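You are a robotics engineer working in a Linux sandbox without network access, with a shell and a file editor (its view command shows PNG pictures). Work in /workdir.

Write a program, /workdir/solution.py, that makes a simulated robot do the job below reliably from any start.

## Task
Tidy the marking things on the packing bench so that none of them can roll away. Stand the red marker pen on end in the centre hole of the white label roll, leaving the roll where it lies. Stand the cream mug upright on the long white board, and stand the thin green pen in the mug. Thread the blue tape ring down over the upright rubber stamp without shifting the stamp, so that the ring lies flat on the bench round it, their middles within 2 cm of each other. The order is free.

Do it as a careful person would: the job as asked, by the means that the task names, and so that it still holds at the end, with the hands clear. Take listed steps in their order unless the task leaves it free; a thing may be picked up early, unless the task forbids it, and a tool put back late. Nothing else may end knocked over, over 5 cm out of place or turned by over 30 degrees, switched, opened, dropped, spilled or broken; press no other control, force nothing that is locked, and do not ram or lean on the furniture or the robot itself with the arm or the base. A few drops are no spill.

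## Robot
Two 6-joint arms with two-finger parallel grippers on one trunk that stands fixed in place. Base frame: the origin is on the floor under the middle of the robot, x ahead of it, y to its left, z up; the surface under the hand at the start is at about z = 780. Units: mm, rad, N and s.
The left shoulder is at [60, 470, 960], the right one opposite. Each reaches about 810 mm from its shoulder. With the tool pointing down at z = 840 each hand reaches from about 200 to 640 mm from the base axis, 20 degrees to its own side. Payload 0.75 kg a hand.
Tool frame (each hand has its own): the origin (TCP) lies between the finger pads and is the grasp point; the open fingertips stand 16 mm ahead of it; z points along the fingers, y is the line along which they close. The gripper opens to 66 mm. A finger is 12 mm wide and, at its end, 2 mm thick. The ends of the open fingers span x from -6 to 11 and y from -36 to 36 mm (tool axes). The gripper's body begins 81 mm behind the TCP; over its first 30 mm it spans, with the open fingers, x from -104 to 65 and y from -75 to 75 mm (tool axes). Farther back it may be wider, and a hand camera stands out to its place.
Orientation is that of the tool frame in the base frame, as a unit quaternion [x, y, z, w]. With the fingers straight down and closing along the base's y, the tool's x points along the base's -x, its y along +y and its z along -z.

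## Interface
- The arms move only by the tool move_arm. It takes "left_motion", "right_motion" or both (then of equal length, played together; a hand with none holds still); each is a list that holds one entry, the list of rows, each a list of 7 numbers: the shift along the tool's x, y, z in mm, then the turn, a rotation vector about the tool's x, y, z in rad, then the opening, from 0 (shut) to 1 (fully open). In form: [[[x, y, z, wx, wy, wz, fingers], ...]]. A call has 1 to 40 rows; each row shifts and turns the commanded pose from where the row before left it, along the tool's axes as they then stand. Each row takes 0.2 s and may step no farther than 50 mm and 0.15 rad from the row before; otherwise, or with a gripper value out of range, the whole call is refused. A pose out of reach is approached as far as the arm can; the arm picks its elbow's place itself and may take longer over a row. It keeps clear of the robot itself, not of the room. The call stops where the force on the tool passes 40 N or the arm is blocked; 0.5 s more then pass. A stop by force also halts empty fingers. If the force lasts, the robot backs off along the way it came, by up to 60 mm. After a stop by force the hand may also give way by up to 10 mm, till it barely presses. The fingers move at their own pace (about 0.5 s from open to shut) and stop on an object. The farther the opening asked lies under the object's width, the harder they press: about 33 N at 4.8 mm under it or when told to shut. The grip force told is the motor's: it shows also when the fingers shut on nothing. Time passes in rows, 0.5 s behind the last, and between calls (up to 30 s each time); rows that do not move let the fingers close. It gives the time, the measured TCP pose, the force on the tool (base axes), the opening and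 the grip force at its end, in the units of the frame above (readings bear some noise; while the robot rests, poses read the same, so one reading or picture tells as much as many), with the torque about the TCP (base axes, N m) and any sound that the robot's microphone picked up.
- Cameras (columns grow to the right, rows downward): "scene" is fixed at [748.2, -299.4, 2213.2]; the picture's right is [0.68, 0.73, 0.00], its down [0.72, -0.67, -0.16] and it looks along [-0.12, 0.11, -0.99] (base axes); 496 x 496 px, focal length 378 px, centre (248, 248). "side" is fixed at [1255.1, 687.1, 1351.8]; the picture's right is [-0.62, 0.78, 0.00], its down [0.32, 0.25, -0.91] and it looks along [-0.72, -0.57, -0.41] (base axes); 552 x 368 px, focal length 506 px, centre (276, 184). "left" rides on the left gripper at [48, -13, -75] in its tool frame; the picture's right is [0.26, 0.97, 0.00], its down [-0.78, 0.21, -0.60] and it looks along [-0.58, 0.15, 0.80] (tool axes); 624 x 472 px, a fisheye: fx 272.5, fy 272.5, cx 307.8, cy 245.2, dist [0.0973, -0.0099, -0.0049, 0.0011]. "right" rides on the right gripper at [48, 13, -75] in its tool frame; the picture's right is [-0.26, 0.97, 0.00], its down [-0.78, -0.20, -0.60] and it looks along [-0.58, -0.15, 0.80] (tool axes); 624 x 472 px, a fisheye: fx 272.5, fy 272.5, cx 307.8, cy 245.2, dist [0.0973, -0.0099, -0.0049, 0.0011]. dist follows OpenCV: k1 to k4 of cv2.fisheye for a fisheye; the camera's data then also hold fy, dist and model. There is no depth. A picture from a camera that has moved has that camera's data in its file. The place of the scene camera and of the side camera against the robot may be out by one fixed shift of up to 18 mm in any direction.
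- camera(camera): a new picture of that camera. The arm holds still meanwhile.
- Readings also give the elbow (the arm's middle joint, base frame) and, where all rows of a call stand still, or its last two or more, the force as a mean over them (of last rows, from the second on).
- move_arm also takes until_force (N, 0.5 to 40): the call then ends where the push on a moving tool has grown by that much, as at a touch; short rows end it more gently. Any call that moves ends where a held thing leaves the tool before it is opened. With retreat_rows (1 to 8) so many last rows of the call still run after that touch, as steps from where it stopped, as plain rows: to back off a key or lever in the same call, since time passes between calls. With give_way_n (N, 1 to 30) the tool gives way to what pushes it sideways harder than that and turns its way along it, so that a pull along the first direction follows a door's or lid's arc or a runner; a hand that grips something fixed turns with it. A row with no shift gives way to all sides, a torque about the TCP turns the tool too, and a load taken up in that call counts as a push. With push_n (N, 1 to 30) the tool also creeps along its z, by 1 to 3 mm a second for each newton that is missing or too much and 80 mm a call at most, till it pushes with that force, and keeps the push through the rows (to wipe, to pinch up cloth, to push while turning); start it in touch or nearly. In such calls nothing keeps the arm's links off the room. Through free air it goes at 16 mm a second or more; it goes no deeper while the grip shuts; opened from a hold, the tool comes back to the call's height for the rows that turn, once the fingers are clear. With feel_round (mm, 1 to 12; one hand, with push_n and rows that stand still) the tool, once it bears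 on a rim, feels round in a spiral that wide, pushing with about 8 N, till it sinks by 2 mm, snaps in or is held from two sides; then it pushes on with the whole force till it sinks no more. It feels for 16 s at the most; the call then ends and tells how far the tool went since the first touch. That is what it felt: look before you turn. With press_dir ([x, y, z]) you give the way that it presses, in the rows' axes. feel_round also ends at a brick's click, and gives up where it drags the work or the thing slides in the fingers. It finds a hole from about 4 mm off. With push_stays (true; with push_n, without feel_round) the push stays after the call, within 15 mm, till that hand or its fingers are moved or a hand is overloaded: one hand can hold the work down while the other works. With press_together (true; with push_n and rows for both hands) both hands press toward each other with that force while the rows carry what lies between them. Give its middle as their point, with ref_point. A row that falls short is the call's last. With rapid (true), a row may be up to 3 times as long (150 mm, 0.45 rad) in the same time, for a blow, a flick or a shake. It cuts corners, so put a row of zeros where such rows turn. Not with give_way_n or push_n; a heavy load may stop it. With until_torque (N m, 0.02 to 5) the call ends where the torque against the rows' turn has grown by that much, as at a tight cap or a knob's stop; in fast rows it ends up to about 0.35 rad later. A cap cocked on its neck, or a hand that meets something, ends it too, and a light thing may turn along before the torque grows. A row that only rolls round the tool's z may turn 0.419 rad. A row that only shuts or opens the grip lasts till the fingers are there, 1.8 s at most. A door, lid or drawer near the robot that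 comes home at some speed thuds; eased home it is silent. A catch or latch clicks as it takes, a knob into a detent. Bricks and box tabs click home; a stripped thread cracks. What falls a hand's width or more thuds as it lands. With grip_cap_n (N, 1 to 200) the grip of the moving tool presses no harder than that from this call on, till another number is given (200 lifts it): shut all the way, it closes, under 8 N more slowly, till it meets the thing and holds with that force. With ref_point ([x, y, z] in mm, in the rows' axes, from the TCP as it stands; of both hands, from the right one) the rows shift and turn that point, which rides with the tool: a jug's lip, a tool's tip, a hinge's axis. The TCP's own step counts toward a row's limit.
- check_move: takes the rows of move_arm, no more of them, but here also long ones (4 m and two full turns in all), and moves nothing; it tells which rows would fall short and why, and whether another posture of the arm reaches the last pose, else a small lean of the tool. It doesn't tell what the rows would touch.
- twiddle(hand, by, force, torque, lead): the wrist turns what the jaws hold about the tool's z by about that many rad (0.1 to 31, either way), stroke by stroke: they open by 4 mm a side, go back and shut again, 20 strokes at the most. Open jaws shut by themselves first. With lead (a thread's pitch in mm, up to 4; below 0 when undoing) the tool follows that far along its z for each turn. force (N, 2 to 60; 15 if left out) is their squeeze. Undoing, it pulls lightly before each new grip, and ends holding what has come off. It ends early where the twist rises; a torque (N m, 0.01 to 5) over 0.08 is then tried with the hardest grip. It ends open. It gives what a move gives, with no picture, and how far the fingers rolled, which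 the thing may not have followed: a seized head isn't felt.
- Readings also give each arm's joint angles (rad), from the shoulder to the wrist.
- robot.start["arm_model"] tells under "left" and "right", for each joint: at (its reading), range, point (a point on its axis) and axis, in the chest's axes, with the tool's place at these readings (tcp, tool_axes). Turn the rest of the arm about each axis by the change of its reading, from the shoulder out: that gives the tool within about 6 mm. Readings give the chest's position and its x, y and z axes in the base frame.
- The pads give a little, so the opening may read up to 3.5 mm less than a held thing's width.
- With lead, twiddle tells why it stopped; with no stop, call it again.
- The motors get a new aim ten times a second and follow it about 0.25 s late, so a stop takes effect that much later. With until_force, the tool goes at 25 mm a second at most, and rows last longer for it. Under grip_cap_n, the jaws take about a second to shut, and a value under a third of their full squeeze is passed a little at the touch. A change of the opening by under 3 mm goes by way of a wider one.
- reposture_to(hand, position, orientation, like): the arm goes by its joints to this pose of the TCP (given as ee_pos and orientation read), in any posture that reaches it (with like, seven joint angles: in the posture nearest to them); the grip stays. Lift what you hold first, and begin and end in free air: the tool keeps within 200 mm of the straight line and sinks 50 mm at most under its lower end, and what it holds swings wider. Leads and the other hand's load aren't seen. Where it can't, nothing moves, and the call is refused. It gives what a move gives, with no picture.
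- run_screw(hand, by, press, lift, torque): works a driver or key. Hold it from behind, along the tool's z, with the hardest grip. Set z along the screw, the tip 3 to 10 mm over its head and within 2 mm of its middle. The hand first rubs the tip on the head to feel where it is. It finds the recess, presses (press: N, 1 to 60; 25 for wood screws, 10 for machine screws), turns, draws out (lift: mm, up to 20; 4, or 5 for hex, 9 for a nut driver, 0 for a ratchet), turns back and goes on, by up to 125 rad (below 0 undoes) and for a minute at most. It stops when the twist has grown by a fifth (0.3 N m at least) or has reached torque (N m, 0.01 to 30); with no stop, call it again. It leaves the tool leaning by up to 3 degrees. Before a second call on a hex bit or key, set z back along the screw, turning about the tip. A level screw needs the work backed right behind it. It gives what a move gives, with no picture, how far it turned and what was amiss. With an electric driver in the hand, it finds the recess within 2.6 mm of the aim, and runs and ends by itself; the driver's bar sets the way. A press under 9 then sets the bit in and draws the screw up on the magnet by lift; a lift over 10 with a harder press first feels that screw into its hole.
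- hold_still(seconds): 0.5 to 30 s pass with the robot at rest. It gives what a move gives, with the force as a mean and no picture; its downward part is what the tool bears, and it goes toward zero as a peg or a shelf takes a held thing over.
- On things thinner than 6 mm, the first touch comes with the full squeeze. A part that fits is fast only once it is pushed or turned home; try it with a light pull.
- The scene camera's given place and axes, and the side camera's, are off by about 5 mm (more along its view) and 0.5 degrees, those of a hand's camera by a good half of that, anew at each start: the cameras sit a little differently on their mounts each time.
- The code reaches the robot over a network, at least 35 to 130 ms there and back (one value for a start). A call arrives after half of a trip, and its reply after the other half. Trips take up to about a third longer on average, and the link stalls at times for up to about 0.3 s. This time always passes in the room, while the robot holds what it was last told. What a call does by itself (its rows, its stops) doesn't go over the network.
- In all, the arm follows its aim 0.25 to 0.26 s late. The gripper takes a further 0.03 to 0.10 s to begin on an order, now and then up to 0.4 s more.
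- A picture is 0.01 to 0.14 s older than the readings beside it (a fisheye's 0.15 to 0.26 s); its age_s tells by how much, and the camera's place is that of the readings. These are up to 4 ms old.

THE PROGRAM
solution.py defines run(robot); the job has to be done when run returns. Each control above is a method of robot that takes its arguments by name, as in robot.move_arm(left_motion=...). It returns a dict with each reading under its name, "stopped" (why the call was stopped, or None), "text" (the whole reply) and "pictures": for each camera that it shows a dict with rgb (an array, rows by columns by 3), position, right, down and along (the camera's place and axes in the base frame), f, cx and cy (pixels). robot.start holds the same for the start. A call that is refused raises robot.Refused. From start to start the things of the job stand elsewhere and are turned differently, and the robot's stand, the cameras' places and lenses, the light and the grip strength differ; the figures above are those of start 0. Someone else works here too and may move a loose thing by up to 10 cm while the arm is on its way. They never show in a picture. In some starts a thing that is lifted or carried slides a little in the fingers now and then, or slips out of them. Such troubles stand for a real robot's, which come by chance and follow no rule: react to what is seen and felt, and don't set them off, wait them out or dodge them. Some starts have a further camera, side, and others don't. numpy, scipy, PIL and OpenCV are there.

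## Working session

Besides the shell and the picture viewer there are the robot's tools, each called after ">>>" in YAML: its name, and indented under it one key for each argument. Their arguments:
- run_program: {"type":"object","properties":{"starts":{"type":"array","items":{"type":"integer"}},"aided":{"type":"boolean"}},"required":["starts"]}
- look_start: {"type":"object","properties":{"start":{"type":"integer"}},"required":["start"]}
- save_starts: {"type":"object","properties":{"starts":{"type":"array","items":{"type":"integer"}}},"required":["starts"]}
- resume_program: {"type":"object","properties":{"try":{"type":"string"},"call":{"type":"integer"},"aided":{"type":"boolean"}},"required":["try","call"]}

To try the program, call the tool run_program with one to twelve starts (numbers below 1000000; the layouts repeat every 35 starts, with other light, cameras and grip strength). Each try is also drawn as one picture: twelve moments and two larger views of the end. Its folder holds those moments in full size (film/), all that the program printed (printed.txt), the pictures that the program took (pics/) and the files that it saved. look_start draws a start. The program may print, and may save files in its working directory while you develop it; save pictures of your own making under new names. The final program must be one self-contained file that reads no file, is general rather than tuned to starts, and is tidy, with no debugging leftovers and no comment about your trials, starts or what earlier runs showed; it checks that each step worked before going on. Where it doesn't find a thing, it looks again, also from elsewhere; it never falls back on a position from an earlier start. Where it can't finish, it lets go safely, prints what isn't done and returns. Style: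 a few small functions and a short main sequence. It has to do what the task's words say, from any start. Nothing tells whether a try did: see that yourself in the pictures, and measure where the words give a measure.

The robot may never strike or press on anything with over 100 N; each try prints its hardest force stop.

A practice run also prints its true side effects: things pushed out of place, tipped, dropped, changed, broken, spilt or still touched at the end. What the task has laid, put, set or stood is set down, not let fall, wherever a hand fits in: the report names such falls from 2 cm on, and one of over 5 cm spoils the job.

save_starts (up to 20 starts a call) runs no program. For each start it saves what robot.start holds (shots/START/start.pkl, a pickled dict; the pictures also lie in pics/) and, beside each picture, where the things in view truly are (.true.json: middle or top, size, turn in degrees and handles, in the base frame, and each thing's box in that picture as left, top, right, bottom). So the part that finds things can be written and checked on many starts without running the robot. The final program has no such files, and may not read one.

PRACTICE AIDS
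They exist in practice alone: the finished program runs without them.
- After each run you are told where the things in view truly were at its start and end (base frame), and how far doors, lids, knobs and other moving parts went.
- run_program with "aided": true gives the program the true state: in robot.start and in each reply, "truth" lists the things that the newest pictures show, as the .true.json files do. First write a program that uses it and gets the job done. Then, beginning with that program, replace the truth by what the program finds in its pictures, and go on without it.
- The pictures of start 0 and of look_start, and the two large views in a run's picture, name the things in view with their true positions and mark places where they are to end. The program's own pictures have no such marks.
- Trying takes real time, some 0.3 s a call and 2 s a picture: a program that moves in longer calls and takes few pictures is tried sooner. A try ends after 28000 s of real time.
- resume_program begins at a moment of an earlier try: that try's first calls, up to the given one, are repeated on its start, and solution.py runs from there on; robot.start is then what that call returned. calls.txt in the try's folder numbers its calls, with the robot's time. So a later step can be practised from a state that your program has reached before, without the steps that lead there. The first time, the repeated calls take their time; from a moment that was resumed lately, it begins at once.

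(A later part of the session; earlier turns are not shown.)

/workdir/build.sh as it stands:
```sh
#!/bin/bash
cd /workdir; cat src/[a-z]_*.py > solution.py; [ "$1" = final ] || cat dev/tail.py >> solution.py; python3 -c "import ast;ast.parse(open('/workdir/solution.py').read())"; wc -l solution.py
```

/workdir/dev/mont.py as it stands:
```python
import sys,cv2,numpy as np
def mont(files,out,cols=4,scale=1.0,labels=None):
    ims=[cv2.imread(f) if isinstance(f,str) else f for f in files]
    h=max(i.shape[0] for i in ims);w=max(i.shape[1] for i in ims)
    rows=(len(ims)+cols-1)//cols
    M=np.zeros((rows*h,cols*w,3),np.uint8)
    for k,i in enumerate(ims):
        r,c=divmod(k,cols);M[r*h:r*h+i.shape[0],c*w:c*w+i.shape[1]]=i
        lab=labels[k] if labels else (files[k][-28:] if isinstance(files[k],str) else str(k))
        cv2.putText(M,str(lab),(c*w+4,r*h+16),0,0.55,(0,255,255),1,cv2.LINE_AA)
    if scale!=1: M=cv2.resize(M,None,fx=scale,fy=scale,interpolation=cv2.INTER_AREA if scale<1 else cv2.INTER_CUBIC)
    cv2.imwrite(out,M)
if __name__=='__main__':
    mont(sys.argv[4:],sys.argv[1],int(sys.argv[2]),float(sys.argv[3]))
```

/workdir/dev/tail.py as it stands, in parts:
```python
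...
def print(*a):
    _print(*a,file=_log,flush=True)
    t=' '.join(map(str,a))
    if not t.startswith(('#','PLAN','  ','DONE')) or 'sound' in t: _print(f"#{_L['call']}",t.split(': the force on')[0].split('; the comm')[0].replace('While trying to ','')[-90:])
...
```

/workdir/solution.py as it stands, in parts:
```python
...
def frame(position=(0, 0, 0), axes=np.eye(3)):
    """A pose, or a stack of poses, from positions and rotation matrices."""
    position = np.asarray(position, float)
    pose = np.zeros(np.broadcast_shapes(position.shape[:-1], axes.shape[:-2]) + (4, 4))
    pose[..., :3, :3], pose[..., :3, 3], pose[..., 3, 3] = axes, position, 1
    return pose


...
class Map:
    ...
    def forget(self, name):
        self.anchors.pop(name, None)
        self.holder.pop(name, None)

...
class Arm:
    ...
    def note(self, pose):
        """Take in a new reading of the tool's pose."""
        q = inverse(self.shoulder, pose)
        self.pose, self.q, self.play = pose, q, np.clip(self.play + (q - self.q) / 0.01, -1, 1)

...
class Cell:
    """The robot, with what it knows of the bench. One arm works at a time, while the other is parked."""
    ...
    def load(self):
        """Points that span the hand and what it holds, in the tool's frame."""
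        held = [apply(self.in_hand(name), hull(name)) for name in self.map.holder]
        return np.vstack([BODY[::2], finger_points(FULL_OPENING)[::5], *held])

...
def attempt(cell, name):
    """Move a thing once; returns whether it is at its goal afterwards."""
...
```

```bash
cd /workdir; cat src/g_cell.py src/h_work.py; cat dev/tail.py
```

```text
# ---------------------------------------------------------------- the robot at its bench

PARKING = {"left": (270, 560, 1040), "right": (270, -560, 1040)}
LOOKOUTS = [(330, 0), (330, 230), (330, 460), (520, 350), (560, 120), (520, -150), (330, -230), (400, -450)]
FROM_ABOVE, FROM_ASIDE = 10, -20


class Cell:
    """The robot, with what it knows of the bench. One arm works at a time, while the other is parked."""

    def __init__(self, robot):
        self.robot, self.arms = robot, {hand: Arm(robot, hand) for hand in PARKING}
        self.map, self.hand, self.view, self.gripped = Map(self.arms), "left", None, None
        for camera in ("scene", *self.arms):
            self.study(View(camera, robot.start["pictures"][camera]), SHAPES)

    @property
    def arm(self):
        return self.arms[self.hand]

    @property
    def tool(self):
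        return self.map.tool(self.hand)

    def study(self, view, sought):
        """Learn from a picture, searching it for the sought things; returns the names of all that were seen."""
        self.view = view
        if view.camera in self.arms:
            arm = self.arms[view.camera]
            arm.note(view.read_pose @ inv(arm.mount))
            self.map.drift(view.camera)
            self.map.calibrate_mount(view, arm.width)
            view.hide_fingers(inv(self.map.camera(view)) @ self.map.tool(view.camera), arm.width)
        return {name for name in SHAPES if self.map.observe(view, name, name in sought)}

    def look(self, *sought, camera=None):
        camera = camera or self.hand
        return self.study(View(camera, self.robot.camera(camera=camera)["pictures"][camera]), sought)

    def joints(self, tool):
        """The joint readings at which the tool truly has this pose."""
        q = inverse(self.arm.shoulder, tool)
        for _ in range(3):
            q = inverse(self.arm.shoulder, tool @ inv(self.map.correction(self.hand, q)))
        return q

    def in_hand(self, name, slack=0):
        """The held thing's pose in the tool's frame; a turn in the fingers by less than the slack is left out."""
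        pose = inv(self.tool) @ self.map.pose(name)
        if slack and norm(step_between(self.gripped, pose)[3:]) < slack:
            pose[:3, :3] = self.gripped[:3, :3]
        return pose

    def in_sight(self, hand, name, grips):
        """How much of a thing the fingers leave in view of the hand's camera with each of these grips."""
        view = View(hand, self.robot.start["pictures"][hand])
        tool = inv(self.map.camera(view)) @ self.map.tool(hand)
        view.hide_fingers(tool, np.mean(grips.widths))
        return sample(view.free, view.project(apply(tool @ inv(grips.tools), hull(name)))).mean(axis=1)

    def load(self):
        """Points that span the hand and what it holds, in the tool's frame."""
        held = [apply(self.in_hand(name), hull(name)) for name in self.map.holder]
        return np.vstack([BODY[::2], finger_points(FULL_OPENING)[::5], *held])

    def move(self, tool, pace=0.5):
        """Move the tool in a straight line."""
        line = self.tool @ twist(np.outer(np.linspace(1 / 6, 1, 6), step_between(self.tool, tool)))
        self.arm.follow([self.joints(pose) for pose in line], pace)

    def rise(self, height):
        """Move the tool straight up; from a touch it comes short at first."""
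        goal = raised(self.tool, height)
        for _ in range(2):
            if goal[2, 3] - self.tool[2, 3] > 10:
                self.move(goal, 0.4)

    def settle(self, tool, within):
        """Correct the tool's place, in free air, until it is this near the pose."""
        for _ in range(3):
            if norm((self.tool - tool)[:3, 3] * [1, 1, 0.3]) > within or apart(self.tool, tool) > 4 * within:
                self.move(tool)

    def travel(self, tool):
        """Go to a pose by the joints, rising as far as the hand and its load need to clear what is on the way."""
        arm, heights = self.arm, np.arange(0, 160, 10)
        path = np.linspace(arm.q, self.joints(tool), 24)
        tools = np.array([forward(arm.shoulder, q)[0] @ self.map.correction(self.hand, q) for q in path])
        gaps = clearance(apply(raised(tools, heights[:, None]), self.load()), self.map.resting())
        lifts = np.max((gaps < np.clip(gaps[0, [0, -1]].min() - 3, 10, 25)) * (heights[:, None] + 10), axis=0)
        lifts = maximum_filter1d(np.minimum(np.maximum.accumulate(lifts), np.maximum.accumulate(lifts[::-1])[::-1]), 7)
        lifts = uniform_filter1d(lifts.astype(float), 5)
        lifted = [inverse(arm.shoulder, raised(forward(arm.shoulder, q)[0], lift)) for q, lift in zip(path, lifts)]
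        arm.follow(np.unwrap([*lifted[1:], path[-1]], axis=0), 0.7 if self.map.holder else 1.0)

    def park(self, hand):
        self.hand = hand
        if norm(self.arm.pose[:3, 3] - PARKING[hand]) > 60:
            self.travel(frame(PARKING[hand]) @ FINGERS_DOWN)

    def use(self, hand):
        self.park("left" if hand == "right" else "right")
        self.hand = hand

    def look_at(self, point, lean, *sought):
        """Look at a point from close by, with the hand that holds something or else with the one that does it best."""
        views = {hand: viewpoint(self.arms[hand], point, lean, self.load(), self.map.resting())
                 for hand in self.map.holder.values() or self.arms}
        hand = min(views, key=lambda hand: views[hand][0] + 1.5 * (hand != self.hand))
        if np.isinf(views[hand][0]):
            return self.look(*sought, camera="scene")
        self.use(hand)
        self.travel(views[hand][1])
        return self.look(*sought)

    def inspect(self, name, lean, *sought):
        points = apply(self.map.pose(name), hull(name))
        return self.look_at(np.r_[self.map.pose(name)[:2, 3], points[:, 2].max() - 10], lean, *sought)

    def locate(self, name):
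        """Make sure that a thing's place is known, looking from more and more places."""
        if name in self.map.anchors or name in self.look(name) or name in self.look(name, camera="scene"):
            return
        for x, y in LOOKOUTS:
            if name in self.look_at((x, y, BENCH_Z + 90), 0, name) or name in self.look(name, camera="scene"):
                return
        raise Trouble(f"the {name} is nowhere to be seen")


# ---------------------------------------------------------------- the job

Job = namedtuple("Job", "words grips goal")
JOBS = {
    "mug": Job("stand the mug on the board", rim_grips(), on_board()),
    "pen": Job("stand the pen in the mug", rod_grips(5, 5.5, {-45: 0.55, -37: 0.5, 0: AWKWARD, 37: 0, 45: 0.05}), in_mug()),
    "tape": Job("thread the tape ring over the stamp", inside_grips(), centred("stamp", 0, (105, 90, 27, 8))),
    "marker": Job("stand the marker in the roll", rod_grips(8.7, 7.5, {-10: 0.15, 5: 0, 16: 0.1, 35: 4}),
                  centred("roll", 67.5, (65, 50, 30))),
}


def grips_of(cell, hand, name):
    """A hand's grips on a thing; if it has to stay in sight, those that would hide it are a last resort."""
    _, grips, goal = JOBS[name]
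    return grips._replace(costs=grips.costs + goal.narrow * AWKWARD * ramp(cell.in_sight(hand, name, grips), 0.38, 0.3))


def best_plan(cell, name, pose, *goals):
    things = cell.map.resting(name)
    plans = [choose(arm, pose, grips_of(cell, hand, name), goal, things) for goal in goals for hand, arm in cell.arms.items()]
    return min(plans, key=lambda plan: plan.cost)


def stopover(cell, name):
    """Places on the bench, rated also by how well a thing can be taken on from there to its goal."""
    bench, goal = on_bench(name, GUISES[name][0].rest, cell.map.resting(name)), JOBS[name].goal
    bench = thinned(bench, np.argsort(bench.costs, kind="stable")[:250:5])
    goal = thinned(goal, slice(None, None, len(goal.poses) // 300 + 1))
    return bench._replace(costs=bench.costs + [best_plan(cell, name, pose, goal).cost for pose in bench.poses])


def prepare(cell, name):
    """See a thing from close by and plan its way: to its goal, or to a place where it can be gripped anew."""
    cell.locate(JOBS[name].goal.target)
    for _ in range(3):
        cell.locate(name)
        expected = cell.map.pose(name)[:2, 3]
        if name not in cell.inspect(name, FROM_ABOVE, name):
            cell.map.forget(name)
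        elif norm(cell.map.pose(name)[:2, 3] - expected) < 30:
            break
    cell.locate(name)
    plan = best_plan(cell, name, cell.map.pose(name), JOBS[name].goal)
    if plan.cost > AWKWARD:
        plan = best_plan(cell, name, cell.map.pose(name), plan.goal, stopover(cell, name))
    if plan.grip is None:
        cell.map.forget(JOBS[name].goal.target)
        raise Trouble(f"neither arm has a way to move the {name}")
    return plan


def approach(cell, name, plan):
    """Bring the fingers to a thing from its upper side, looking on the way; False if it is no longer where it was."""
    planned, up = cell.map.pose(name) @ plan.grip, cell.map.up(name)
    cell.use(plan.hand)
    cell.arm.opening = JOBS[name].grips.approach
    cell.travel(frame(35 * up) @ planned @ frame(-50 * Z))
    for leeway, within in ((25, 8), (10, 2.5)):
        if name not in cell.look() or apart(cell.map.pose(name) @ plan.grip, planned) > leeway:
            cell.move(raised(planned, 70))
            return False
        planned = cell.map.pose(name) @ plan.grip
        cell.settle(frame(32 * up) @ planned, within)
    cell.move(planned)
    if cell.tool[2, 3] > max(planned[2, 3] + 3, BENCH_Z + 20):
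        cell.move(raised(cell.tool, (planned - cell.tool)[2, 3]))
    cell.look()
    return True


def is_held(cell, name):
    least, most = JOBS[name].grips.widths
    return name in cell.map.holder and least < cell.arm.width < most


def lift(cell, name):
    """Grip a thing and raise it a little; False if it slides too far in the fingers and is put back, or slips out.

    A toppled thing swings in the fingers as it rises, which is followed in several steps.
    """
    rest_z, toppled = cell.map.pose(name)[2, 3], cell.map.up(name)[2] < 0.5
    cell.arm.grip(JOBS[name].grips.hold)
    cell.map.hold(name, cell.hand)
    cell.gripped, width = cell.in_hand(name), cell.arm.width
    for _ in range(3 if toppled else 1):
        if is_held(cell, name):
            cell.rise(28)
            cell.look()
    if is_held(cell, name):
        slide = norm((inv(cell.gripped) - inv(cell.in_hand(name)))[:3, 3])
        if toppled or slide < 12 and abs(cell.arm.width - width) < 0.18 * width:
            return True
        cell.move(raised(cell.tool, rest_z - cell.map.pose(name)[2, 3] - 2), 0.3)
    let_go(cell, name)
    return False


def pick(cell, name):
    """Take a thing firmly in one hand; returns the goal that it was gripped for."""
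    for _ in range(4):
        plan = prepare(cell, name)
        if approach(cell, name, plan) and lift(cell, name):
            return plan.goal
    cell.map.forget(name)
    raise Trouble(f"the hand gets no hold of the {name}")


def confirm_target(cell, goal):
    """Make sure of the target's place from above it; False if the hand had to go elsewhere to see it."""
    if goal.target in cell.look() | {None} or goal.leeway > 4 and goal.target in cell.look(camera="scene"):
        return True
    if goal.target not in cell.inspect(goal.target, None, goal.target):
        cell.map.forget(goal.target)
        raise Trouble(f"the {goal.target} is not where it was seen")
    return False


def lower(cell, name, goal, plan):
    """Carry the held thing over its spot and lower it in stages; False if it swings, catches or is lost from sight."""
    def tool_at(height):
        pose = cell.map.resting().get(goal.target, frame()) @ plan.spot
        inwards = unit((cell.arm.shoulder - pose[:3, 3]) * [1, 1, 0])
        return frame(height * Z + max(height, 0) * goal.glide * inwards) @ pose @ inv(cell.in_hand(name, goal.slack))

    def has_swung():
        if not is_held(cell, name):
            raise Trouble(f"the {name} has slipped out")
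        return norm(step_between(inv(plan.grip), cell.in_hand(name, goal.slack))[3:]) > 0.2

    top, *stages = goal.stages
    cell.travel(tool_at(top))
    stayed = confirm_target(cell, goal)
    if has_swung():
        return False
    if not stayed:
        cell.travel(tool_at(top))
    for height in (*stages, -1.5 - goal.leeway / 2):
        cell.move(tool_at(height), 0.3)
        lost = name not in cell.look() and goal.narrow
        caught = (cell.tool - tool_at(max(height, 0)))[2, 3] > 6 + goal.leeway
        if (has_swung() or lost) and height > 20 or caught and height < top - 20:
            cell.rise(top - height)
            return False
        if height > 20:
            cell.settle(tool_at(height), goal.leeway)
    return True


def let_go(cell, name):
    """Open the fingers and take the hand away upwards."""
    if is_held(cell, name):
        cell.map.assume(name, cell.map.pose(name), LET_GO)
    else:
        cell.map.drop(name)
    cell.arm.grip(JOBS[name].grips.release)
    cell.rise(np.clip(BENCH_Z + 165 - cell.tool[2, 3], 45, 100))


def place(cell, name, goal):
    """Set the held thing down at a goal."""
    for _ in range(4):
        grips = JOBS[name].grips._replace(tools=[inv(cell.in_hand(name, goal.slack))], costs=[0])
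        plan = choose(cell.arm, None, grips, goal, cell.map.resting())
        if plan.spot is not None and lower(cell, name, goal, plan):
            return let_go(cell, name)
    raise Trouble(f"the {name} does not go down at its place")


def empty_hand(cell, name):
    """Lay what the hand still holds on a free place of the bench or, failing that, straight down."""
    if is_held(cell, name):
        try:
            cell.rise(40)
            place(cell, name, on_bench(name, landing(name, inv(cell.in_hand(name))), cell.map.resting()))
            return cell.map.drop(name)
        except Trouble:
            if is_held(cell, name):
                drops = np.arange(0, 400, 2)
                gaps = clearance(apply(raised(cell.map.pose(name), -drops), hull(name)), cell.map.resting())
                cell.arm.drive([cell.joints(raised(cell.tool, -drops[np.argmax(gaps < 0)]))], 0.3)
    if name in cell.map.holder:
        let_go(cell, name)
    elif clearance(apply(cell.tool, cell.load()), cell.map.resting()) < 10:
        cell.rise(50)


def pen_shows_in_mug(cell):
    """Whether there is something green in the mug's mouth in the latest picture."""
    mouth = np.vstack([circle(radius, 95, 4 * radius) for radius in range(2, 32, 2)])
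    pose = inv(cell.map.camera(cell.view)) @ cell.map.pose("mug")
    red, green, _ = sample(cell.view.rgb, cell.view.project(apply(pose, mouth))).T
    greenness = (green - red) / (green + 20)
    return np.mean(greenness > np.median(greenness) + 0.12) > 0.006


def is_done(cell, name):
    """Look whether a thing that was last known near its goal now rests there; if it is not seen, it is forgotten."""
    goal = JOBS[name].goal
    if name not in cell.map.anchors or goal.target not in cell.map.anchors:
        return False
    spots = cell.map.pose(goal.target) @ goal.poses
    spot = spots[norm((spots - cell.map.pose(name)) * [30, 30, 30, 1], axis=(1, 2)).argmin()]
    if norm((spot - cell.map.pose(name))[:2, 3]) > 45:
        return False
    for lean, errors in ((FROM_ASIDE, AT_GOAL), (2 * FROM_ASIDE, NEAR_GOAL)):
        cell.map.assume(name, spot, errors)
        seen = cell.inspect(name, lean)
        if name == "pen" and "mug" in seen and pen_shows_in_mug(cell):
            return True
        if name != "pen" and name in seen:
            misses = (cell.map.pose(goal.target) @ goal.poses - cell.map.pose(name))[:, :3]
            return np.min(norm(misses[..., 3] / [16, 16, 6], axis=1) + norm(misses[..., 2], axis=1)) < 1
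    cell.map.forget(name)
    return False


def attempt(cell, name):
    """Move a thing once; returns whether it is at its goal afterwards."""
    for step in (lambda: place(cell, name, pick(cell, name)), lambda: empty_hand(cell, name), lambda: is_done(cell, name)):
        try:
            if step():
                return True
        except (Trouble, cell.robot.Refused) as trouble:
            cell.map.disturbed.add(name)
            print(f"While trying to {JOBS[name].words}: {trouble}")
    return False


def run(robot):
    cell, undone = Cell(robot), list(JOBS)
    for name in 2 * list(JOBS):
        ready = name in undone and JOBS[name].goal.target not in undone
        if ready and any(attempt(cell, name) for _ in range(3)):
            undone.remove(name)
    for name in undone:
        print(f"Not done: {JOBS[name].words}")
    with suppress(Trouble):
        cell.park(cell.hand)


# ---- development logging
import pickle as _pk, time as _tm, traceback as _tb, types as _ty
np.set_printoptions(precision=2,suppress=True,linewidth=200)
_TN={'tape':'masking tape','roll':'large label roll','stamp':'rubber stamp','marker':'marker pen','mug':'mug','board':'stop board','pen':'pen'}
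_L={'n':0,'truth':None,'looks':[],'call':0,'q':[]}
_log=open('log.txt','w');_print=print
def print(*a):
    _print(*a,file=_log,flush=True)
    t=' '.join(map(str,a))
    if not t.startswith(('#','PLAN','  ','DONE')) or 'sound' in t: _print(f"#{_L['call']}",t.split(': the force on')[0].split('; the comm')[0].replace('While trying to ','')[-90:])
class _Proxy:
    def __init__(s,r): s.r=r;s.start=r.start;s.Refused=r.Refused;_L['truth']=r.start.get('truth')
    def __getattr__(s,k):
        def f(**a):
            try: r=getattr(s.r,k)(**a)
            except s.Refused as e: print('REFUSED',k,e);raise
            _L['call']+=1
            if k=='camera': _L['truth']=r.get('truth')
            else:
                h=a.get('hand') or ('left' if 'left_motion' in a else 'right')
                who='/'.join(f.name for f in _tb.extract_stack()[-9:-1] if f.name not in('run','follow','g','drive','send','by_rows'))
                print(f"#{_L['call']} t={r['time_s']} {h[0]} {who} n={len(a.get(h+'_motion',[[]])[0])} p={r[h+'_ee_pos']} F={r[h+'_contact_force']} w={r[h+'_grip_width']} gf={r[h+'_grasp_force']}",r['stopped'] or '',[l for l in r['text'].split('\n') if 'sound' in l or 'short' in l] or '')
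            return r
        return f
def _err(M,n):
    P=M.pose(n);t=[t for t in _L['truth'] or [] if t['name']==_TN[n]]
    c=apply(P,{'mug':[18.5,0,47.5],'tape':[0,0,12.5],'roll':[0,0,21],'stamp':[0,0,39],'board':[0,0,8]}.get(n,[0,0,0]))[0]
    tl=np.degrees(np.arccos(np.clip(P[2,2],-1,1)))
    return (f"{np.round(c-t[0]['centre'],1)} tilt {tl:.0f}/{t[0].get('tilt')}" if t else f"at {c.round(1)} tilt {tl:.0f}")
_study=Cell.study;_fit=View.fit;_upd=Map.update
def _u(s,view,name,fit):
    _L['q'].append((name,round(float(fit.quality),2)));return _upd(s,view,name,fit)
Map.update=_u
def _s(s,view,sought):
    M=s.map;t=_tm.process_time();_L['q']=[]
    snap=dict(call=_L['call'],camera=view.camera,picture=view.picture,sought=list(sought),truth=_L['truth'],map=copy.deepcopy({k:v for k,v in vars(M).items() if k!='arms'}),arms={h:copy.deepcopy({k:v for k,v in vars(a).items() if k!='robot'}) for h,a in s.arms.items()})
    seen=_study(s,view,sought);snap['seen']=seen;_L['looks'].append(snap);q=dict(_L['q'])
    print(f"#{_L['call']} LOOK{len(_L['looks'])-1} {view.camera} {list(sought)} {_tm.process_time()-t:.1f}s fing={q.get(None)} | "+' | '.join(f"{n}{'*' if n in M.holder else ''} q{q.get(n)} {_err(M,n)}" for n in SHAPES if n in seen),'MISSED',[n for n in [*sought,*M.holder] if n not in seen] or '')
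    return seen
Cell.study=_s
_choose=choose
def _ln(T): return round(np.degrees(np.arccos(min(1,-T[2,2])))*np.sign(T[2,0]))
def choose(arm,pose,grips,goal,things):
    t=_tm.process_time();p=_choose(arm,pose,grips,goal,things)
    if p.grip is None: print('PLAN none',arm.hand,goal.target,f'{_tm.process_time()-t:.1f}s');return p
    T=arm.pose if pose is None else pose@p.grip;G=things.get(goal.target,frame())@p.spot@p.grip
    print('PLAN',arm.hand,goal.target,round(p.cost,2),'lean',_ln(T),inverse(arm.shoulder,T),'grip',p.grip[:3,3].round(),'->',G[:3,3].round(),_ln(G),inverse(arm.shoulder,G),f'{_tm.process_time()-t:.1f}s')
    return p
_move=Cell.move
def g(s,tool,*a,**k):
    r=_move(s,tool,*a,**k);T=s.tool
    print('     miss',(T-tool)[:3,3].round(1),(step_between(tool,T)[3:]*1e3).round(),'offs',(s.arm.offset*1e3).round(),'q',s.arm.q);return r
Cell.move=g
_prep=prepare
def prepare(c,n):
    _L['picks']=_L.get('picks','')+' '+n;return _prep(c,n)
_done=is_done
def is_done(c,n):
    r=_done(c,n);print('DONE?',n,r);return r
_run=run
def run(robot):
    try: _run(_Proxy(robot));_print('picks',_L.get('picks'))
    finally: _pk.dump(_L['looks'],open('looks.pkl','wb'))
```

```bash
cd /workdir; ls runs | tail -12; ls runs/045_start34; cat runs/045_start34/printed.txt; head -60 runs/045_start34/calls.txt | cut -c1-200; cat dev/mkres.sh dev/mkrec.sh dev/rl.py dev/t_refind.py dev/ed.py dev/pics.py dev/log.py
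```

```text
044_start98
044_start99
045_start1005
045_start1011
045_start1013
045_start1014
045_start1032
045_start30
045_start31
045_start32
045_start33
045_start34
calls.txt
film
film.png
pics
printed.txt
solution.py
While trying to stand the mug on the board: the left arm stopped in row 10 (left hand): the held thing left the tool; the commanded pose is now the measured one
While trying to stand the mug on the board: the hand gets no hold of the mug
While trying to stand the mug on the board: the hand gets no hold of the mug
While trying to stand the mug on the board: the hand gets no hold of the mug
While trying to stand the mug on the board: the hand gets no hold of the mug
While trying to stand the mug on the board: the hand gets no hold of the mug
Not done: stand the mug on the board
Not done: stand the pen in the mug
1 25.7 s move_arm
2 28.9 s move_arm
3 28.9 s camera
4 36.9 s move_arm
5 37.0 s camera
6 39.7 s move_arm
7 39.7 s camera
8 42.1 s move_arm
9 42.2 s camera
10 44.4 s move_arm
11 46.1 s move_arm
12 46.2 s camera
13 49.6 s move_arm
14 50.8 s move_arm
15 52.7 s move_arm
16 54.5 s move_arm
17 54.6 s camera
18 56.5 s move_arm
19 56.6 s camera
20 57.2 s camera
21 61.0 s camera
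22 71.7 s move_arm
23 71.8 s camera
24 75.6 s camera
25 82.3 s move_arm
26 82.4 s camera
27 86.3 s camera
28 89.4 s camera
29 99.0 s move_arm
30 99.1 s camera
31 103.6 s camera
32 106.9 s camera
33 118.8 s move_arm
34 118.8 s camera
35 121.0 s move_arm
36 125.7 s move_arm
37 125.7 s camera
38 130.4 s camera
39 136.6 s move_arm
40 136.7 s camera
41 140.3 s camera
42 144.1 s camera
43 153.2 s move_arm
44 153.3 s camera
45 157.3 s camera
46 165.1 s move_arm
47 165.2 s camera
48 167.6 s move_arm
49 170.2 s move_arm
50 170.3 s camera
51 174.5 s camera
52 178.2 s camera
53 187.3 s move_arm
54 187.4 s camera
55 191.0 s camera
56 197.7 s move_arm
57 197.7 s camera
58 201.6 s camera
59 204.7 s camera
60 216.6 s move_arm
#!/bin/bash
# mkres.sh RUN LOOK  < body   : solution.py that resumes from a saved look (cell c, robot)
cd /workdir; ./build.sh >/dev/null
cat >> solution.py <<EOT

def _run(robot):
    s=_pk.load(open('/workdir/runs/$1/looks.pkl','rb'))[$2]
    robot.start['pictures']={x['camera']:x['picture'] for x in _pk.load(open('/workdir/runs/$1/looks.pkl','rb'))[::-1]}
    c=Cell.__new__(Cell);c.arms={};c.robot=robot
    for h,d in s['arms'].items():
        a=Arm.__new__(Arm);vars(a).update(d);a.robot=robot;c.arms[h]=a
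    c.map=Map(c.arms);vars(c.map).update(s['map']);c.hand=s['camera'] if s['camera']!='scene' else 'left'
    _L['truth']=s['truth'];_L['call']=s['call']
    c.study(View(s['camera'],s['picture']),s['sought'])
EOT
sed 's/^/    /' >> solution.py
#!/bin/bash
# mkrec.sh RUN LOOK "names"
cd /workdir; dev/mkres.sh $1 $2 <<EOT
c.map.disturbed={'mug','$3'.split()[0]}
for n in '$3'.split():
    print('RESULT',n,is_done(c,n) or any(attempt(c,n) for _ in range(3)))
EOT
"""rl.py RUN i j k ... : replay looks offline and draw them"""
from lib import *
def load(run):
    return pickle.load(open(glob.glob(f'/workdir/runs/{run}')[0]+'/looks.pkl','rb'))
def cell_of(s):
    s=copy.deepcopy(s);c=Cell.__new__(Cell);c.arms={}
    for h,d in s['arms'].items():
        a=Arm.__new__(Arm);vars(a).update(d);c.arms[h]=a
    c.map=Map(c.arms);c.map.merits=dict.fromkeys(SHAPES,0);vars(c.map).update(s['map'])
    return c,View(s['camera'],s['picture'])
def terr(M,n,truth):
    P=M.pose(n);t=[t for t in truth or [] if t['name']==TN[n]]
    c=apply(P,{'mug':[18.5,0,47.5],'tape':[0,0,12.5],'roll':[0,0,21],'stamp':[0,0,39],'board':[0,0,8]}.get(n,[0,0,0]))[0]
    return np.round(c-t[0]['centre'],1) if t else None
if __name__=='__main__':
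    ims=[];labs=[]
    for a in sys.argv[1:]:
        if '_' in a: L=load(a);continue
        s=L[int(a)];c,v=cell_of(s);seen=c.study(v,s['sought'])
        print(a,s['call'],s['camera'],s['sought'],'was',s['seen'],'now',{n:terr(c.map,n,s['truth']) for n in seen})
        ims.append(draw(c.map,v));labs.append(f"{a} {' '.join(seen)}")
    mont(ims,'/workdir/view/a.png',min(3,len(ims)),1 if len(ims)>2 else 1.5,labs)
"""t_refind.py name  RUN:look ... | onboard:k : forget a thing and seek it again"""
from rl import *
name=sys.argv[1];items=[]
for a in sys.argv[2:]:
    r,i=a.split(':')
    if r=='onboard': items+=pickle.load(open('/tmp/onboard.pkl','rb'))[int(i)::2]
    else:
        L=load(r)
        for j in i.split(','): s=L[int(j)];s['id']=f'{r}:{j}';items.append(s)
ims=[];labs=[];_f=Map.fit;log=[]
def f(s,view,n,*a):
    r=_f(s,view,n,*a)
    if n==name:
        P=s.camera(view)@r.pose;log.append(f"({apply(P,[0,0,47*(n=='mug')])[0].round().astype(int).tolist()} t{np.degrees(np.arccos(P[2,2])):.0f} h{np.degrees(np.arctan2(P[1,2],P[0,2])):.0f} q{r.quality:.2f} m{s.merit(view,n,r):.2f}{'' if r.good else '!'})".replace(', ',','))
    return r
for s in items:
    c,v=cell_of(s);c.map.forget(name);c.map.disturbed={name};c.study(v,[]);Map.fit=f;log.clear();t=time.process_time()
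    ok=c.map.find(v,name);Map.fit=_f
    T=[t for t in s['truth'] or [] if t['name']==TN[name]]
    print(s['id'],s['camera'],f'{time.process_time()-t:.1f}s',(terr(c.map,name,s['truth']),round(float(c.map.merits[name]),2),round(np.degrees(np.arccos(c.map.pose(name)[2,2])))) if ok else 'NOT FOUND',T[0].get('tilt') if T else 'not in view',*([l for l in log if 'm0.0' not in l and ('!' not in l or 'm0.1' not in l)] if os.environ.get('V') or not ok else []))
    ims.append(draw(c.map,v));labs.append(s['id'])
mont(ims[:12],'/workdir/view/a.png',min(4,len(ims)),.7,labs)
def sub(f,a,b,n=1):
    f='/workdir/src/'+[x for x in __import__('os').listdir('/workdir/src') if x.startswith(f+'_')][0]
    s=open(f).read();assert s.count(a)>=1,(f,a);open(f,'w').write(s.replace(a,b) if n==0 else s.replace(a,b,n))
"""pics.py RUN from to [scale]"""
from lib import *
fs=sorted(glob.glob(f'/workdir/runs/{sys.argv[1]}/pics/*.png'))[int(sys.argv[2]):int(sys.argv[3])]
mont([cv2.resize(cv2.imread(f),(624,472)) for f in fs],'/workdir/view/a.png',6,.45,[f.split('/')[-1] for f in fs])
"""log.py RUN [from to]: compact log showing only the things of the current job"""
import sys,re
L=open(f'/workdir/runs/{sys.argv[1]}/log.txt').read().split('\n')
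a,b=(int(sys.argv[2]),int(sys.argv[3])) if len(sys.argv)>2 else (0,9999)
pair={'board':'mug','mug':'pen','stamp':'tape','roll':'marker'};cur=['mug','board'];n=0;out=[]
for l in L:
    m=re.match(r'#(\d+)',l)
    if m: n=int(m[1])
    m=re.search(r"LOOK\d+ \w+ \['(\w+)'\]",l)
    if m and '*' not in l:
        for t,o in pair.items():
            if o==m[1]: cur=[o,t]
    if not a<=n<=b or (l.startswith("PLAN") and len(out)>2 and all(x.startswith("PLAN") for x in out[-2:]) and "None" not in l): continue
    if 'LOOK' in l:
        l,ms=l.split('MISSED');p=l.split(' | ');l=re.sub(r' [\d.]+s fing=',' f',p[0])+' '+'|'.join(x for x in p[1:] if x.split(' ')[0].strip('*') in cur)+('MISSED'+ms if ms.strip() else '')
    l=l.replace('<lambda>/','').replace('<genexpr>/','').replace('attempt/','').replace('is_done/','').replace('inspect/look_at/','insp/')
    l=re.sub(r'(p|F)=\[([^\]]*)\]',lambda m:m[1]+str([round(float(x)) for x in m[2].split(',')]).replace(' ',''),l)
    l=re.sub(r' gf=\S+| t=\S+| n=\d+','',l);l=re.sub(r' +',' ',l).replace('[ ','[').replace(' ]',']')
    l=re.sub(r'stopped \(\w+ hand.*passed its limit.*','STOP',l);l=re.sub(r'stopped in row (\d+).*passed its limit.*',r'STOP@\1',l)
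    if l.startswith(' miss'): out[-1]+=l.split(']')[0]+']'
    else: out.append(l)
print('\n'.join(out))
```

View /workdir/runs/045_start34/film.png

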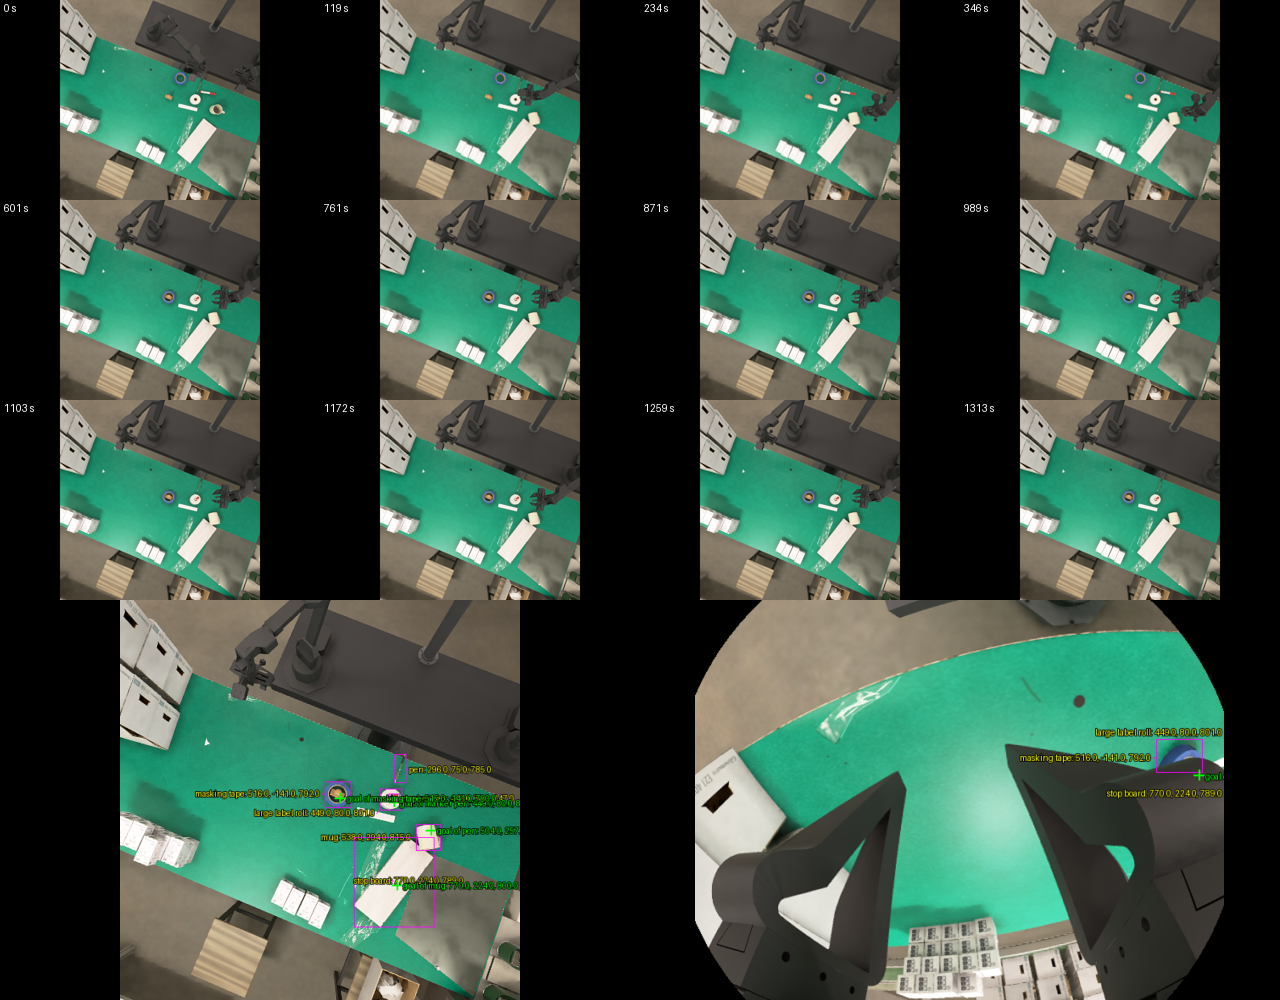

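```bash
cd /workdir; ./build.sh
```

```text
1411 solution.py
```

>>> run_program:
  starts: [34]
  aided: true

```text
start 34: the program ran to its end; ended at 225 s after 109 calls; force stops 0; side effects: none; picture: runs/046_start34/film.png
truly, at the start (base frame, mm): marker pen middle [349.0, 164.0, 789.0], turned 102.0 degrees; large label roll middle [449.0, 80.0, 801.0], turned -102.0 degrees; mug middle [467.0, 286.0, 827.0], turned 91.0 degrees; stop board middle [770.0, 224.0, 789.0], turned -107.0 degrees; pen middle [296.0, 75.0, 785.0], turned -180.0 degrees; masking tape middle [321.0, -107.0, 792.0], turned -76.0 degrees; packing bench top top [600.0, -390.0, 780.0], turned -90.0 degrees; rubber stamp middle [515.0, -141.0, 819.0], turned -90.0 degrees; backing paper strip middle [535.0, 50.0, 780.0], its own corners [[507.0, 132.0, 780.0], [534.0, -36.0, 781.0], [563.0, -32.0, 781.0], [537.0, 136.0, 780.0]], 100% lying open
truly, at the end (base frame, mm): marker pen middle [445.0, 77.0, 847.0], turned -1.0 degrees; large label roll middle [448.0, 80.0, 801.0], turned -102.0 degrees; mug middle [649.0, 276.0, 845.0], turned 116.0 degrees; stop board middle [770.0, 224.0, 789.0], turned -107.0 degrees; pen middle [655.0, 236.0, 871.0], turned -85.0 degrees; masking tape middle [517.0, -142.0, 792.0], turned -110.0 degrees; packing bench top top [600.0, -390.0, 780.0], turned -90.0 degrees; paper scrap middle [519.0, -768.0, 780.0], turned -90.0 degrees
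truly, parts that move: bulb box flap turns from 0 (shut) to 150 (open) degrees: 0 at the start, 0 to 0 on the way, 0 at the end; bulb box flap turns from 0 (shut) to 150 (open) degrees: 0 at the start, 0 to 0 on the way, 0 at the end; bulb box flap turns from 0 (shut) to 150 (open) degrees: 0 at the start, 0 to 0 on the way, 0 at the end; bulb box flap turns from 0 (shut) to 150 (open) degrees: 0 at the start, 0 to 0 on the way, 0 at the end
picks  mug pen tape marker
```

```bash
cd /workdir; ls shots | tr '\n' ' '; cat dev/lib.py; cat dev/mkdrop.sh dev/drop.py | head -80; ls runs/045_start34/pics | head -30 | tr '\n' ' '
```

```text
0 1 10 11 12 13 14 15 16 17 18 19 2 3 36 4 41 42 43 44 45 46 47 48 49 5 50 51 52 53 54 6 7 70 71 72 73 74 8 9 import os;os.environ["OPENBLAS_NUM_THREADS"]="1"
import glob,pickle,json,sys,os,time
src=''.join(open(f).read() for f in sorted(glob.glob('/workdir/src/[a-z]_*.py')))
open('/tmp/libsrc.py','w').write(src)
exec(compile(src,'/tmp/libsrc.py','exec'))
np.set_printoptions(precision=2,suppress=True,linewidth=220)
from mont import mont
TN={'tape':'masking tape','roll':'large label roll','stamp':'rubber stamp','marker':'marker pen','mug':'mug','board':'stop board','pen':'pen'}
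class FakeArm:
    def __init__(s,h,st):
        s.hand=h;m=st['arm_model'][h];s.shoulder=np.array(m['point'][1])+[0,0,960];s.play=np.zeros(6)
        s.mount=inv(frame(np.array(m['tcp'])+[0,0,960],Rotation.from_matrix(np.array(m['tool_axes']).T).as_matrix()))@View(h,st['pictures'][h]).read_pose;s.q=None
    def see(s,v,w=66):
        s.pose=v.read_pose@inv(s.mount);q=inverse(s.shoulder,s.pose)
        if s.q is not None: s.play=np.clip(s.play+(q-s.q)/.01,-1,1)
        s.q=q
def truthxy(t):
    p=np.array(t['centre'][:2]);a=np.radians(t['yaw'])
    if t['name']=='mug': p=p-18.5*np.array([np.cos(a),np.sin(a)])
    return p,t['yaw']
def err(M,n,T):
    if n not in M.anchors: return f'{n}:MISSING'
    if TN[n] not in T: return f'{n}:?'
    P=M.pose(n)@inv(GUISES[n][0].rest);p,y=truthxy(T[TN[n]]);k=360/dict(tape=72,roll=72,stamp=2,board=2).get(n,1)
    dy=(np.degrees(np.arctan2(P[1,0],P[0,0]))-y+k/2)%k-k/2
    d=P[:2,3]-p
    return f'{n}:{d[0]:.0f},{d[1]:.0f}'+(f',{dy:.0f}d' if k>10 else '')
def draw(M,v,s=1):
    im=cv2.resize(v.picture['rgb'][...,::-1].copy(),None,fx=s,fy=s,interpolation=cv2.INTER_CUBIC)
    for c in cv2.findContours(cv2.resize((v.free>.5).astype('u1'),None,fx=s,fy=s),cv2.RETR_LIST,cv2.CHAIN_APPROX_NONE)[0]: cv2.polylines(im,[c],True,(0,140,255))
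    for n in M.anchors:
        T=inv(M.camera(v))@M.pose(n);rows,_=M.outline(v,n)(T)
        for p in (v.project(apply(T,rows[:,:3]))+.5)*s-.5: cv2.circle(im,(int(p[0]*16),int(p[1]*16)),12,(255,0,255),-1,cv2.LINE_AA,4)
    return im
cv2.setNumThreads(1)
class FakeRobot:
    def __init__(s,n): s.start=pickle.load(open(f'/workdir/shots/{n}/start.pkl','rb'))
#!/bin/bash
cd /workdir; ./build.sh; sed "s/__DROP__/$1/; s/__ONLY__/'$2'/; s/__SEED__/${3:-0}/" dev/drop.py >> solution.py

# ---- development: forced drops
_DROP=__DROP__;_ONLY=__ONLY__
for _n in list(JOBS):
    if _n not in _ONLY: del JOBS[_n]
_travel=Cell.travel;_send=Arm.send
def _tr(s,tool):
    for n in s.map.holder:
        if n in _DROP:
            _L.setdefault('rng',np.random.default_rng(int(abs(sum(s.robot.start['left_ee_pos'])+s.robot.start['pictures']['scene']['position'][0])*10)+__SEED__))
            _L['drop']=(n,_L['rng'].uniform(*_DROP.pop(n)))
    return _travel(s,tool)
def send(s,rows):
    if not _L.get('drop'): return _send(s,rows)
    n,f=_L.pop('drop');k=max(1,min(len(rows)-2,int(f*(len(rows)-1))));o=s.opening
    r=np.c_[rows,np.full(len(rows),o/66)][:k+2];r[k:,6]=(s.width+(-9 if n=='tape' else 9))/66
    rep=s.robot.move_arm(**{s.hand+'_motion':[r.tolist()]});_send(s,np.zeros((2,6)));s.command,s.offset,s.push=s.q,np.zeros(6),np.zeros(6)
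    t=[t for t in s.robot.camera(camera='scene').get('truth') or [] if t['name']==_TN[n]]
    print('FORCED',n,round(f,2),s.pose[:3,3].round(),t and (np.round(t[0]['centre']),t[0].get('tilt')))
    return 'dropped'
Cell.travel=_tr;Arm.send=send
000_left.json 000_left.png 000_right.json 000_right.png 000_scene.json 000_scene.png 000_side.json 000_side.png 004_left.json 004_left.png 007_left.json 007_left.png 009_left.json 009_left.png 012_left.json 012_left.png 015_left.json 015_left.png 021_left.json 021_left.png 024_left.json 024_left.png 025_left.json 025_left.png 026_scene.json 026_scene.png 029_left.json 029_left.png 030_left.json 030_left.png 
```

>>> save_starts:
  starts: [34]

```text
shots/34: start.pkl, pics/000_scene.true.json, pics/000_right.true.json, pics/000_left.true.json, pics/000_side.true.json
```

```bash
cd /workdir; cat > dev/mkfresh.sh <<'EOF'
#!/bin/bash
# mkfresh.sh START "names" [hand] : resume with a map built from the saved start
cd /workdir; ./build.sh >/dev/null
cat >> solution.py <<EOT

def _run(robot):
    now=robot.start;robot.start=_pk.load(open('/workdir/shots/$1/start.pkl','rb'))
    c=Cell(robot)
    for h,a in c.arms.items():
        r=robot.move_arm(**{h+'_motion':[[[0]*6+[1]]]})
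        a.note(frame(r[h+'_ee_pos'],Rotation.from_quat(r[h+'_orientation']).as_matrix()));a.command=a.q;a.width=r[h+'_grip_width']
    c.hand='${3:-left}'
    names='$2'.split();c.map.disturbed={names[0]};c.map.forget(names[0])
    for n in names:
        print('RESULT',n,any(attempt(c,n) for _ in range(${4:-1})))
EOT
EOF
chmod +x dev/mkfresh.sh; dev/mkfresh.sh 34 mug
```

```text
(no output)
```

>>> resume_program:
  try: "045_start34"
  call: 18
  aided: true

```text
start 34: the program ran to its end; ended at 308 s after 62 calls; force stops 0; side effects: mug tipped; picture: runs/048_start34/film.png
truly, at the start (base frame, mm): marker pen middle [349.0, 164.0, 789.0], turned 102.0 degrees; large label roll middle [449.0, 80.0, 801.0], turned -102.0 degrees; mug middle [467.0, 286.0, 827.0], turned 91.0 degrees; stop board middle [770.0, 224.0, 789.0], turned -107.0 degrees; pen middle [296.0, 75.0, 785.0], turned -180.0 degrees; masking tape middle [321.0, -107.0, 792.0], turned -76.0 degrees; packing bench top top [600.0, -390.0, 780.0], turned -90.0 degrees; rubber stamp middle [515.0, -141.0, 819.0], turned -90.0 degrees; backing paper strip middle [535.0, 50.0, 780.0], its own corners [[507.0, 132.0, 780.0], [534.0, -36.0, 781.0], [563.0, -32.0, 781.0], [537.0, 136.0, 780.0]], 100% lying open
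truly, at the end (base frame, mm): marker pen middle [349.0, 164.0, 789.0], turned 102.0 degrees; large label roll middle [449.0, 80.0, 801.0], turned -102.0 degrees; mug middle [538.0, 294.0, 815.0], turned 113.0 degrees; stop board middle [770.0, 224.0, 789.0], turned -107.0 degrees; pen middle [296.0, 75.0, 785.0], turned -180.0 degrees; masking tape middle [321.0, -107.0, 792.0], turned -76.0 degrees; packing bench top top [600.0, -390.0, 780.0], turned -90.0 degrees; backing paper strip middle [535.0, 50.0, 780.0], its own corners [[507.0, 132.0, 780.0], [534.0, -36.0, 781.0], [563.0, -32.0, 781.0], [537.0, 136.0, 780.0]], 100% lying open; rubber stamp middle [515.0, -141.0, 819.0], turned -90.0 degrees; paper scrap middle [519.0, -768.0, 780.0], turned -90.0 degrees
#62 stand the mug on the board: the hand gets no hold of the mug
#62 RESULT mug False
picks  mug mug mug mug
```

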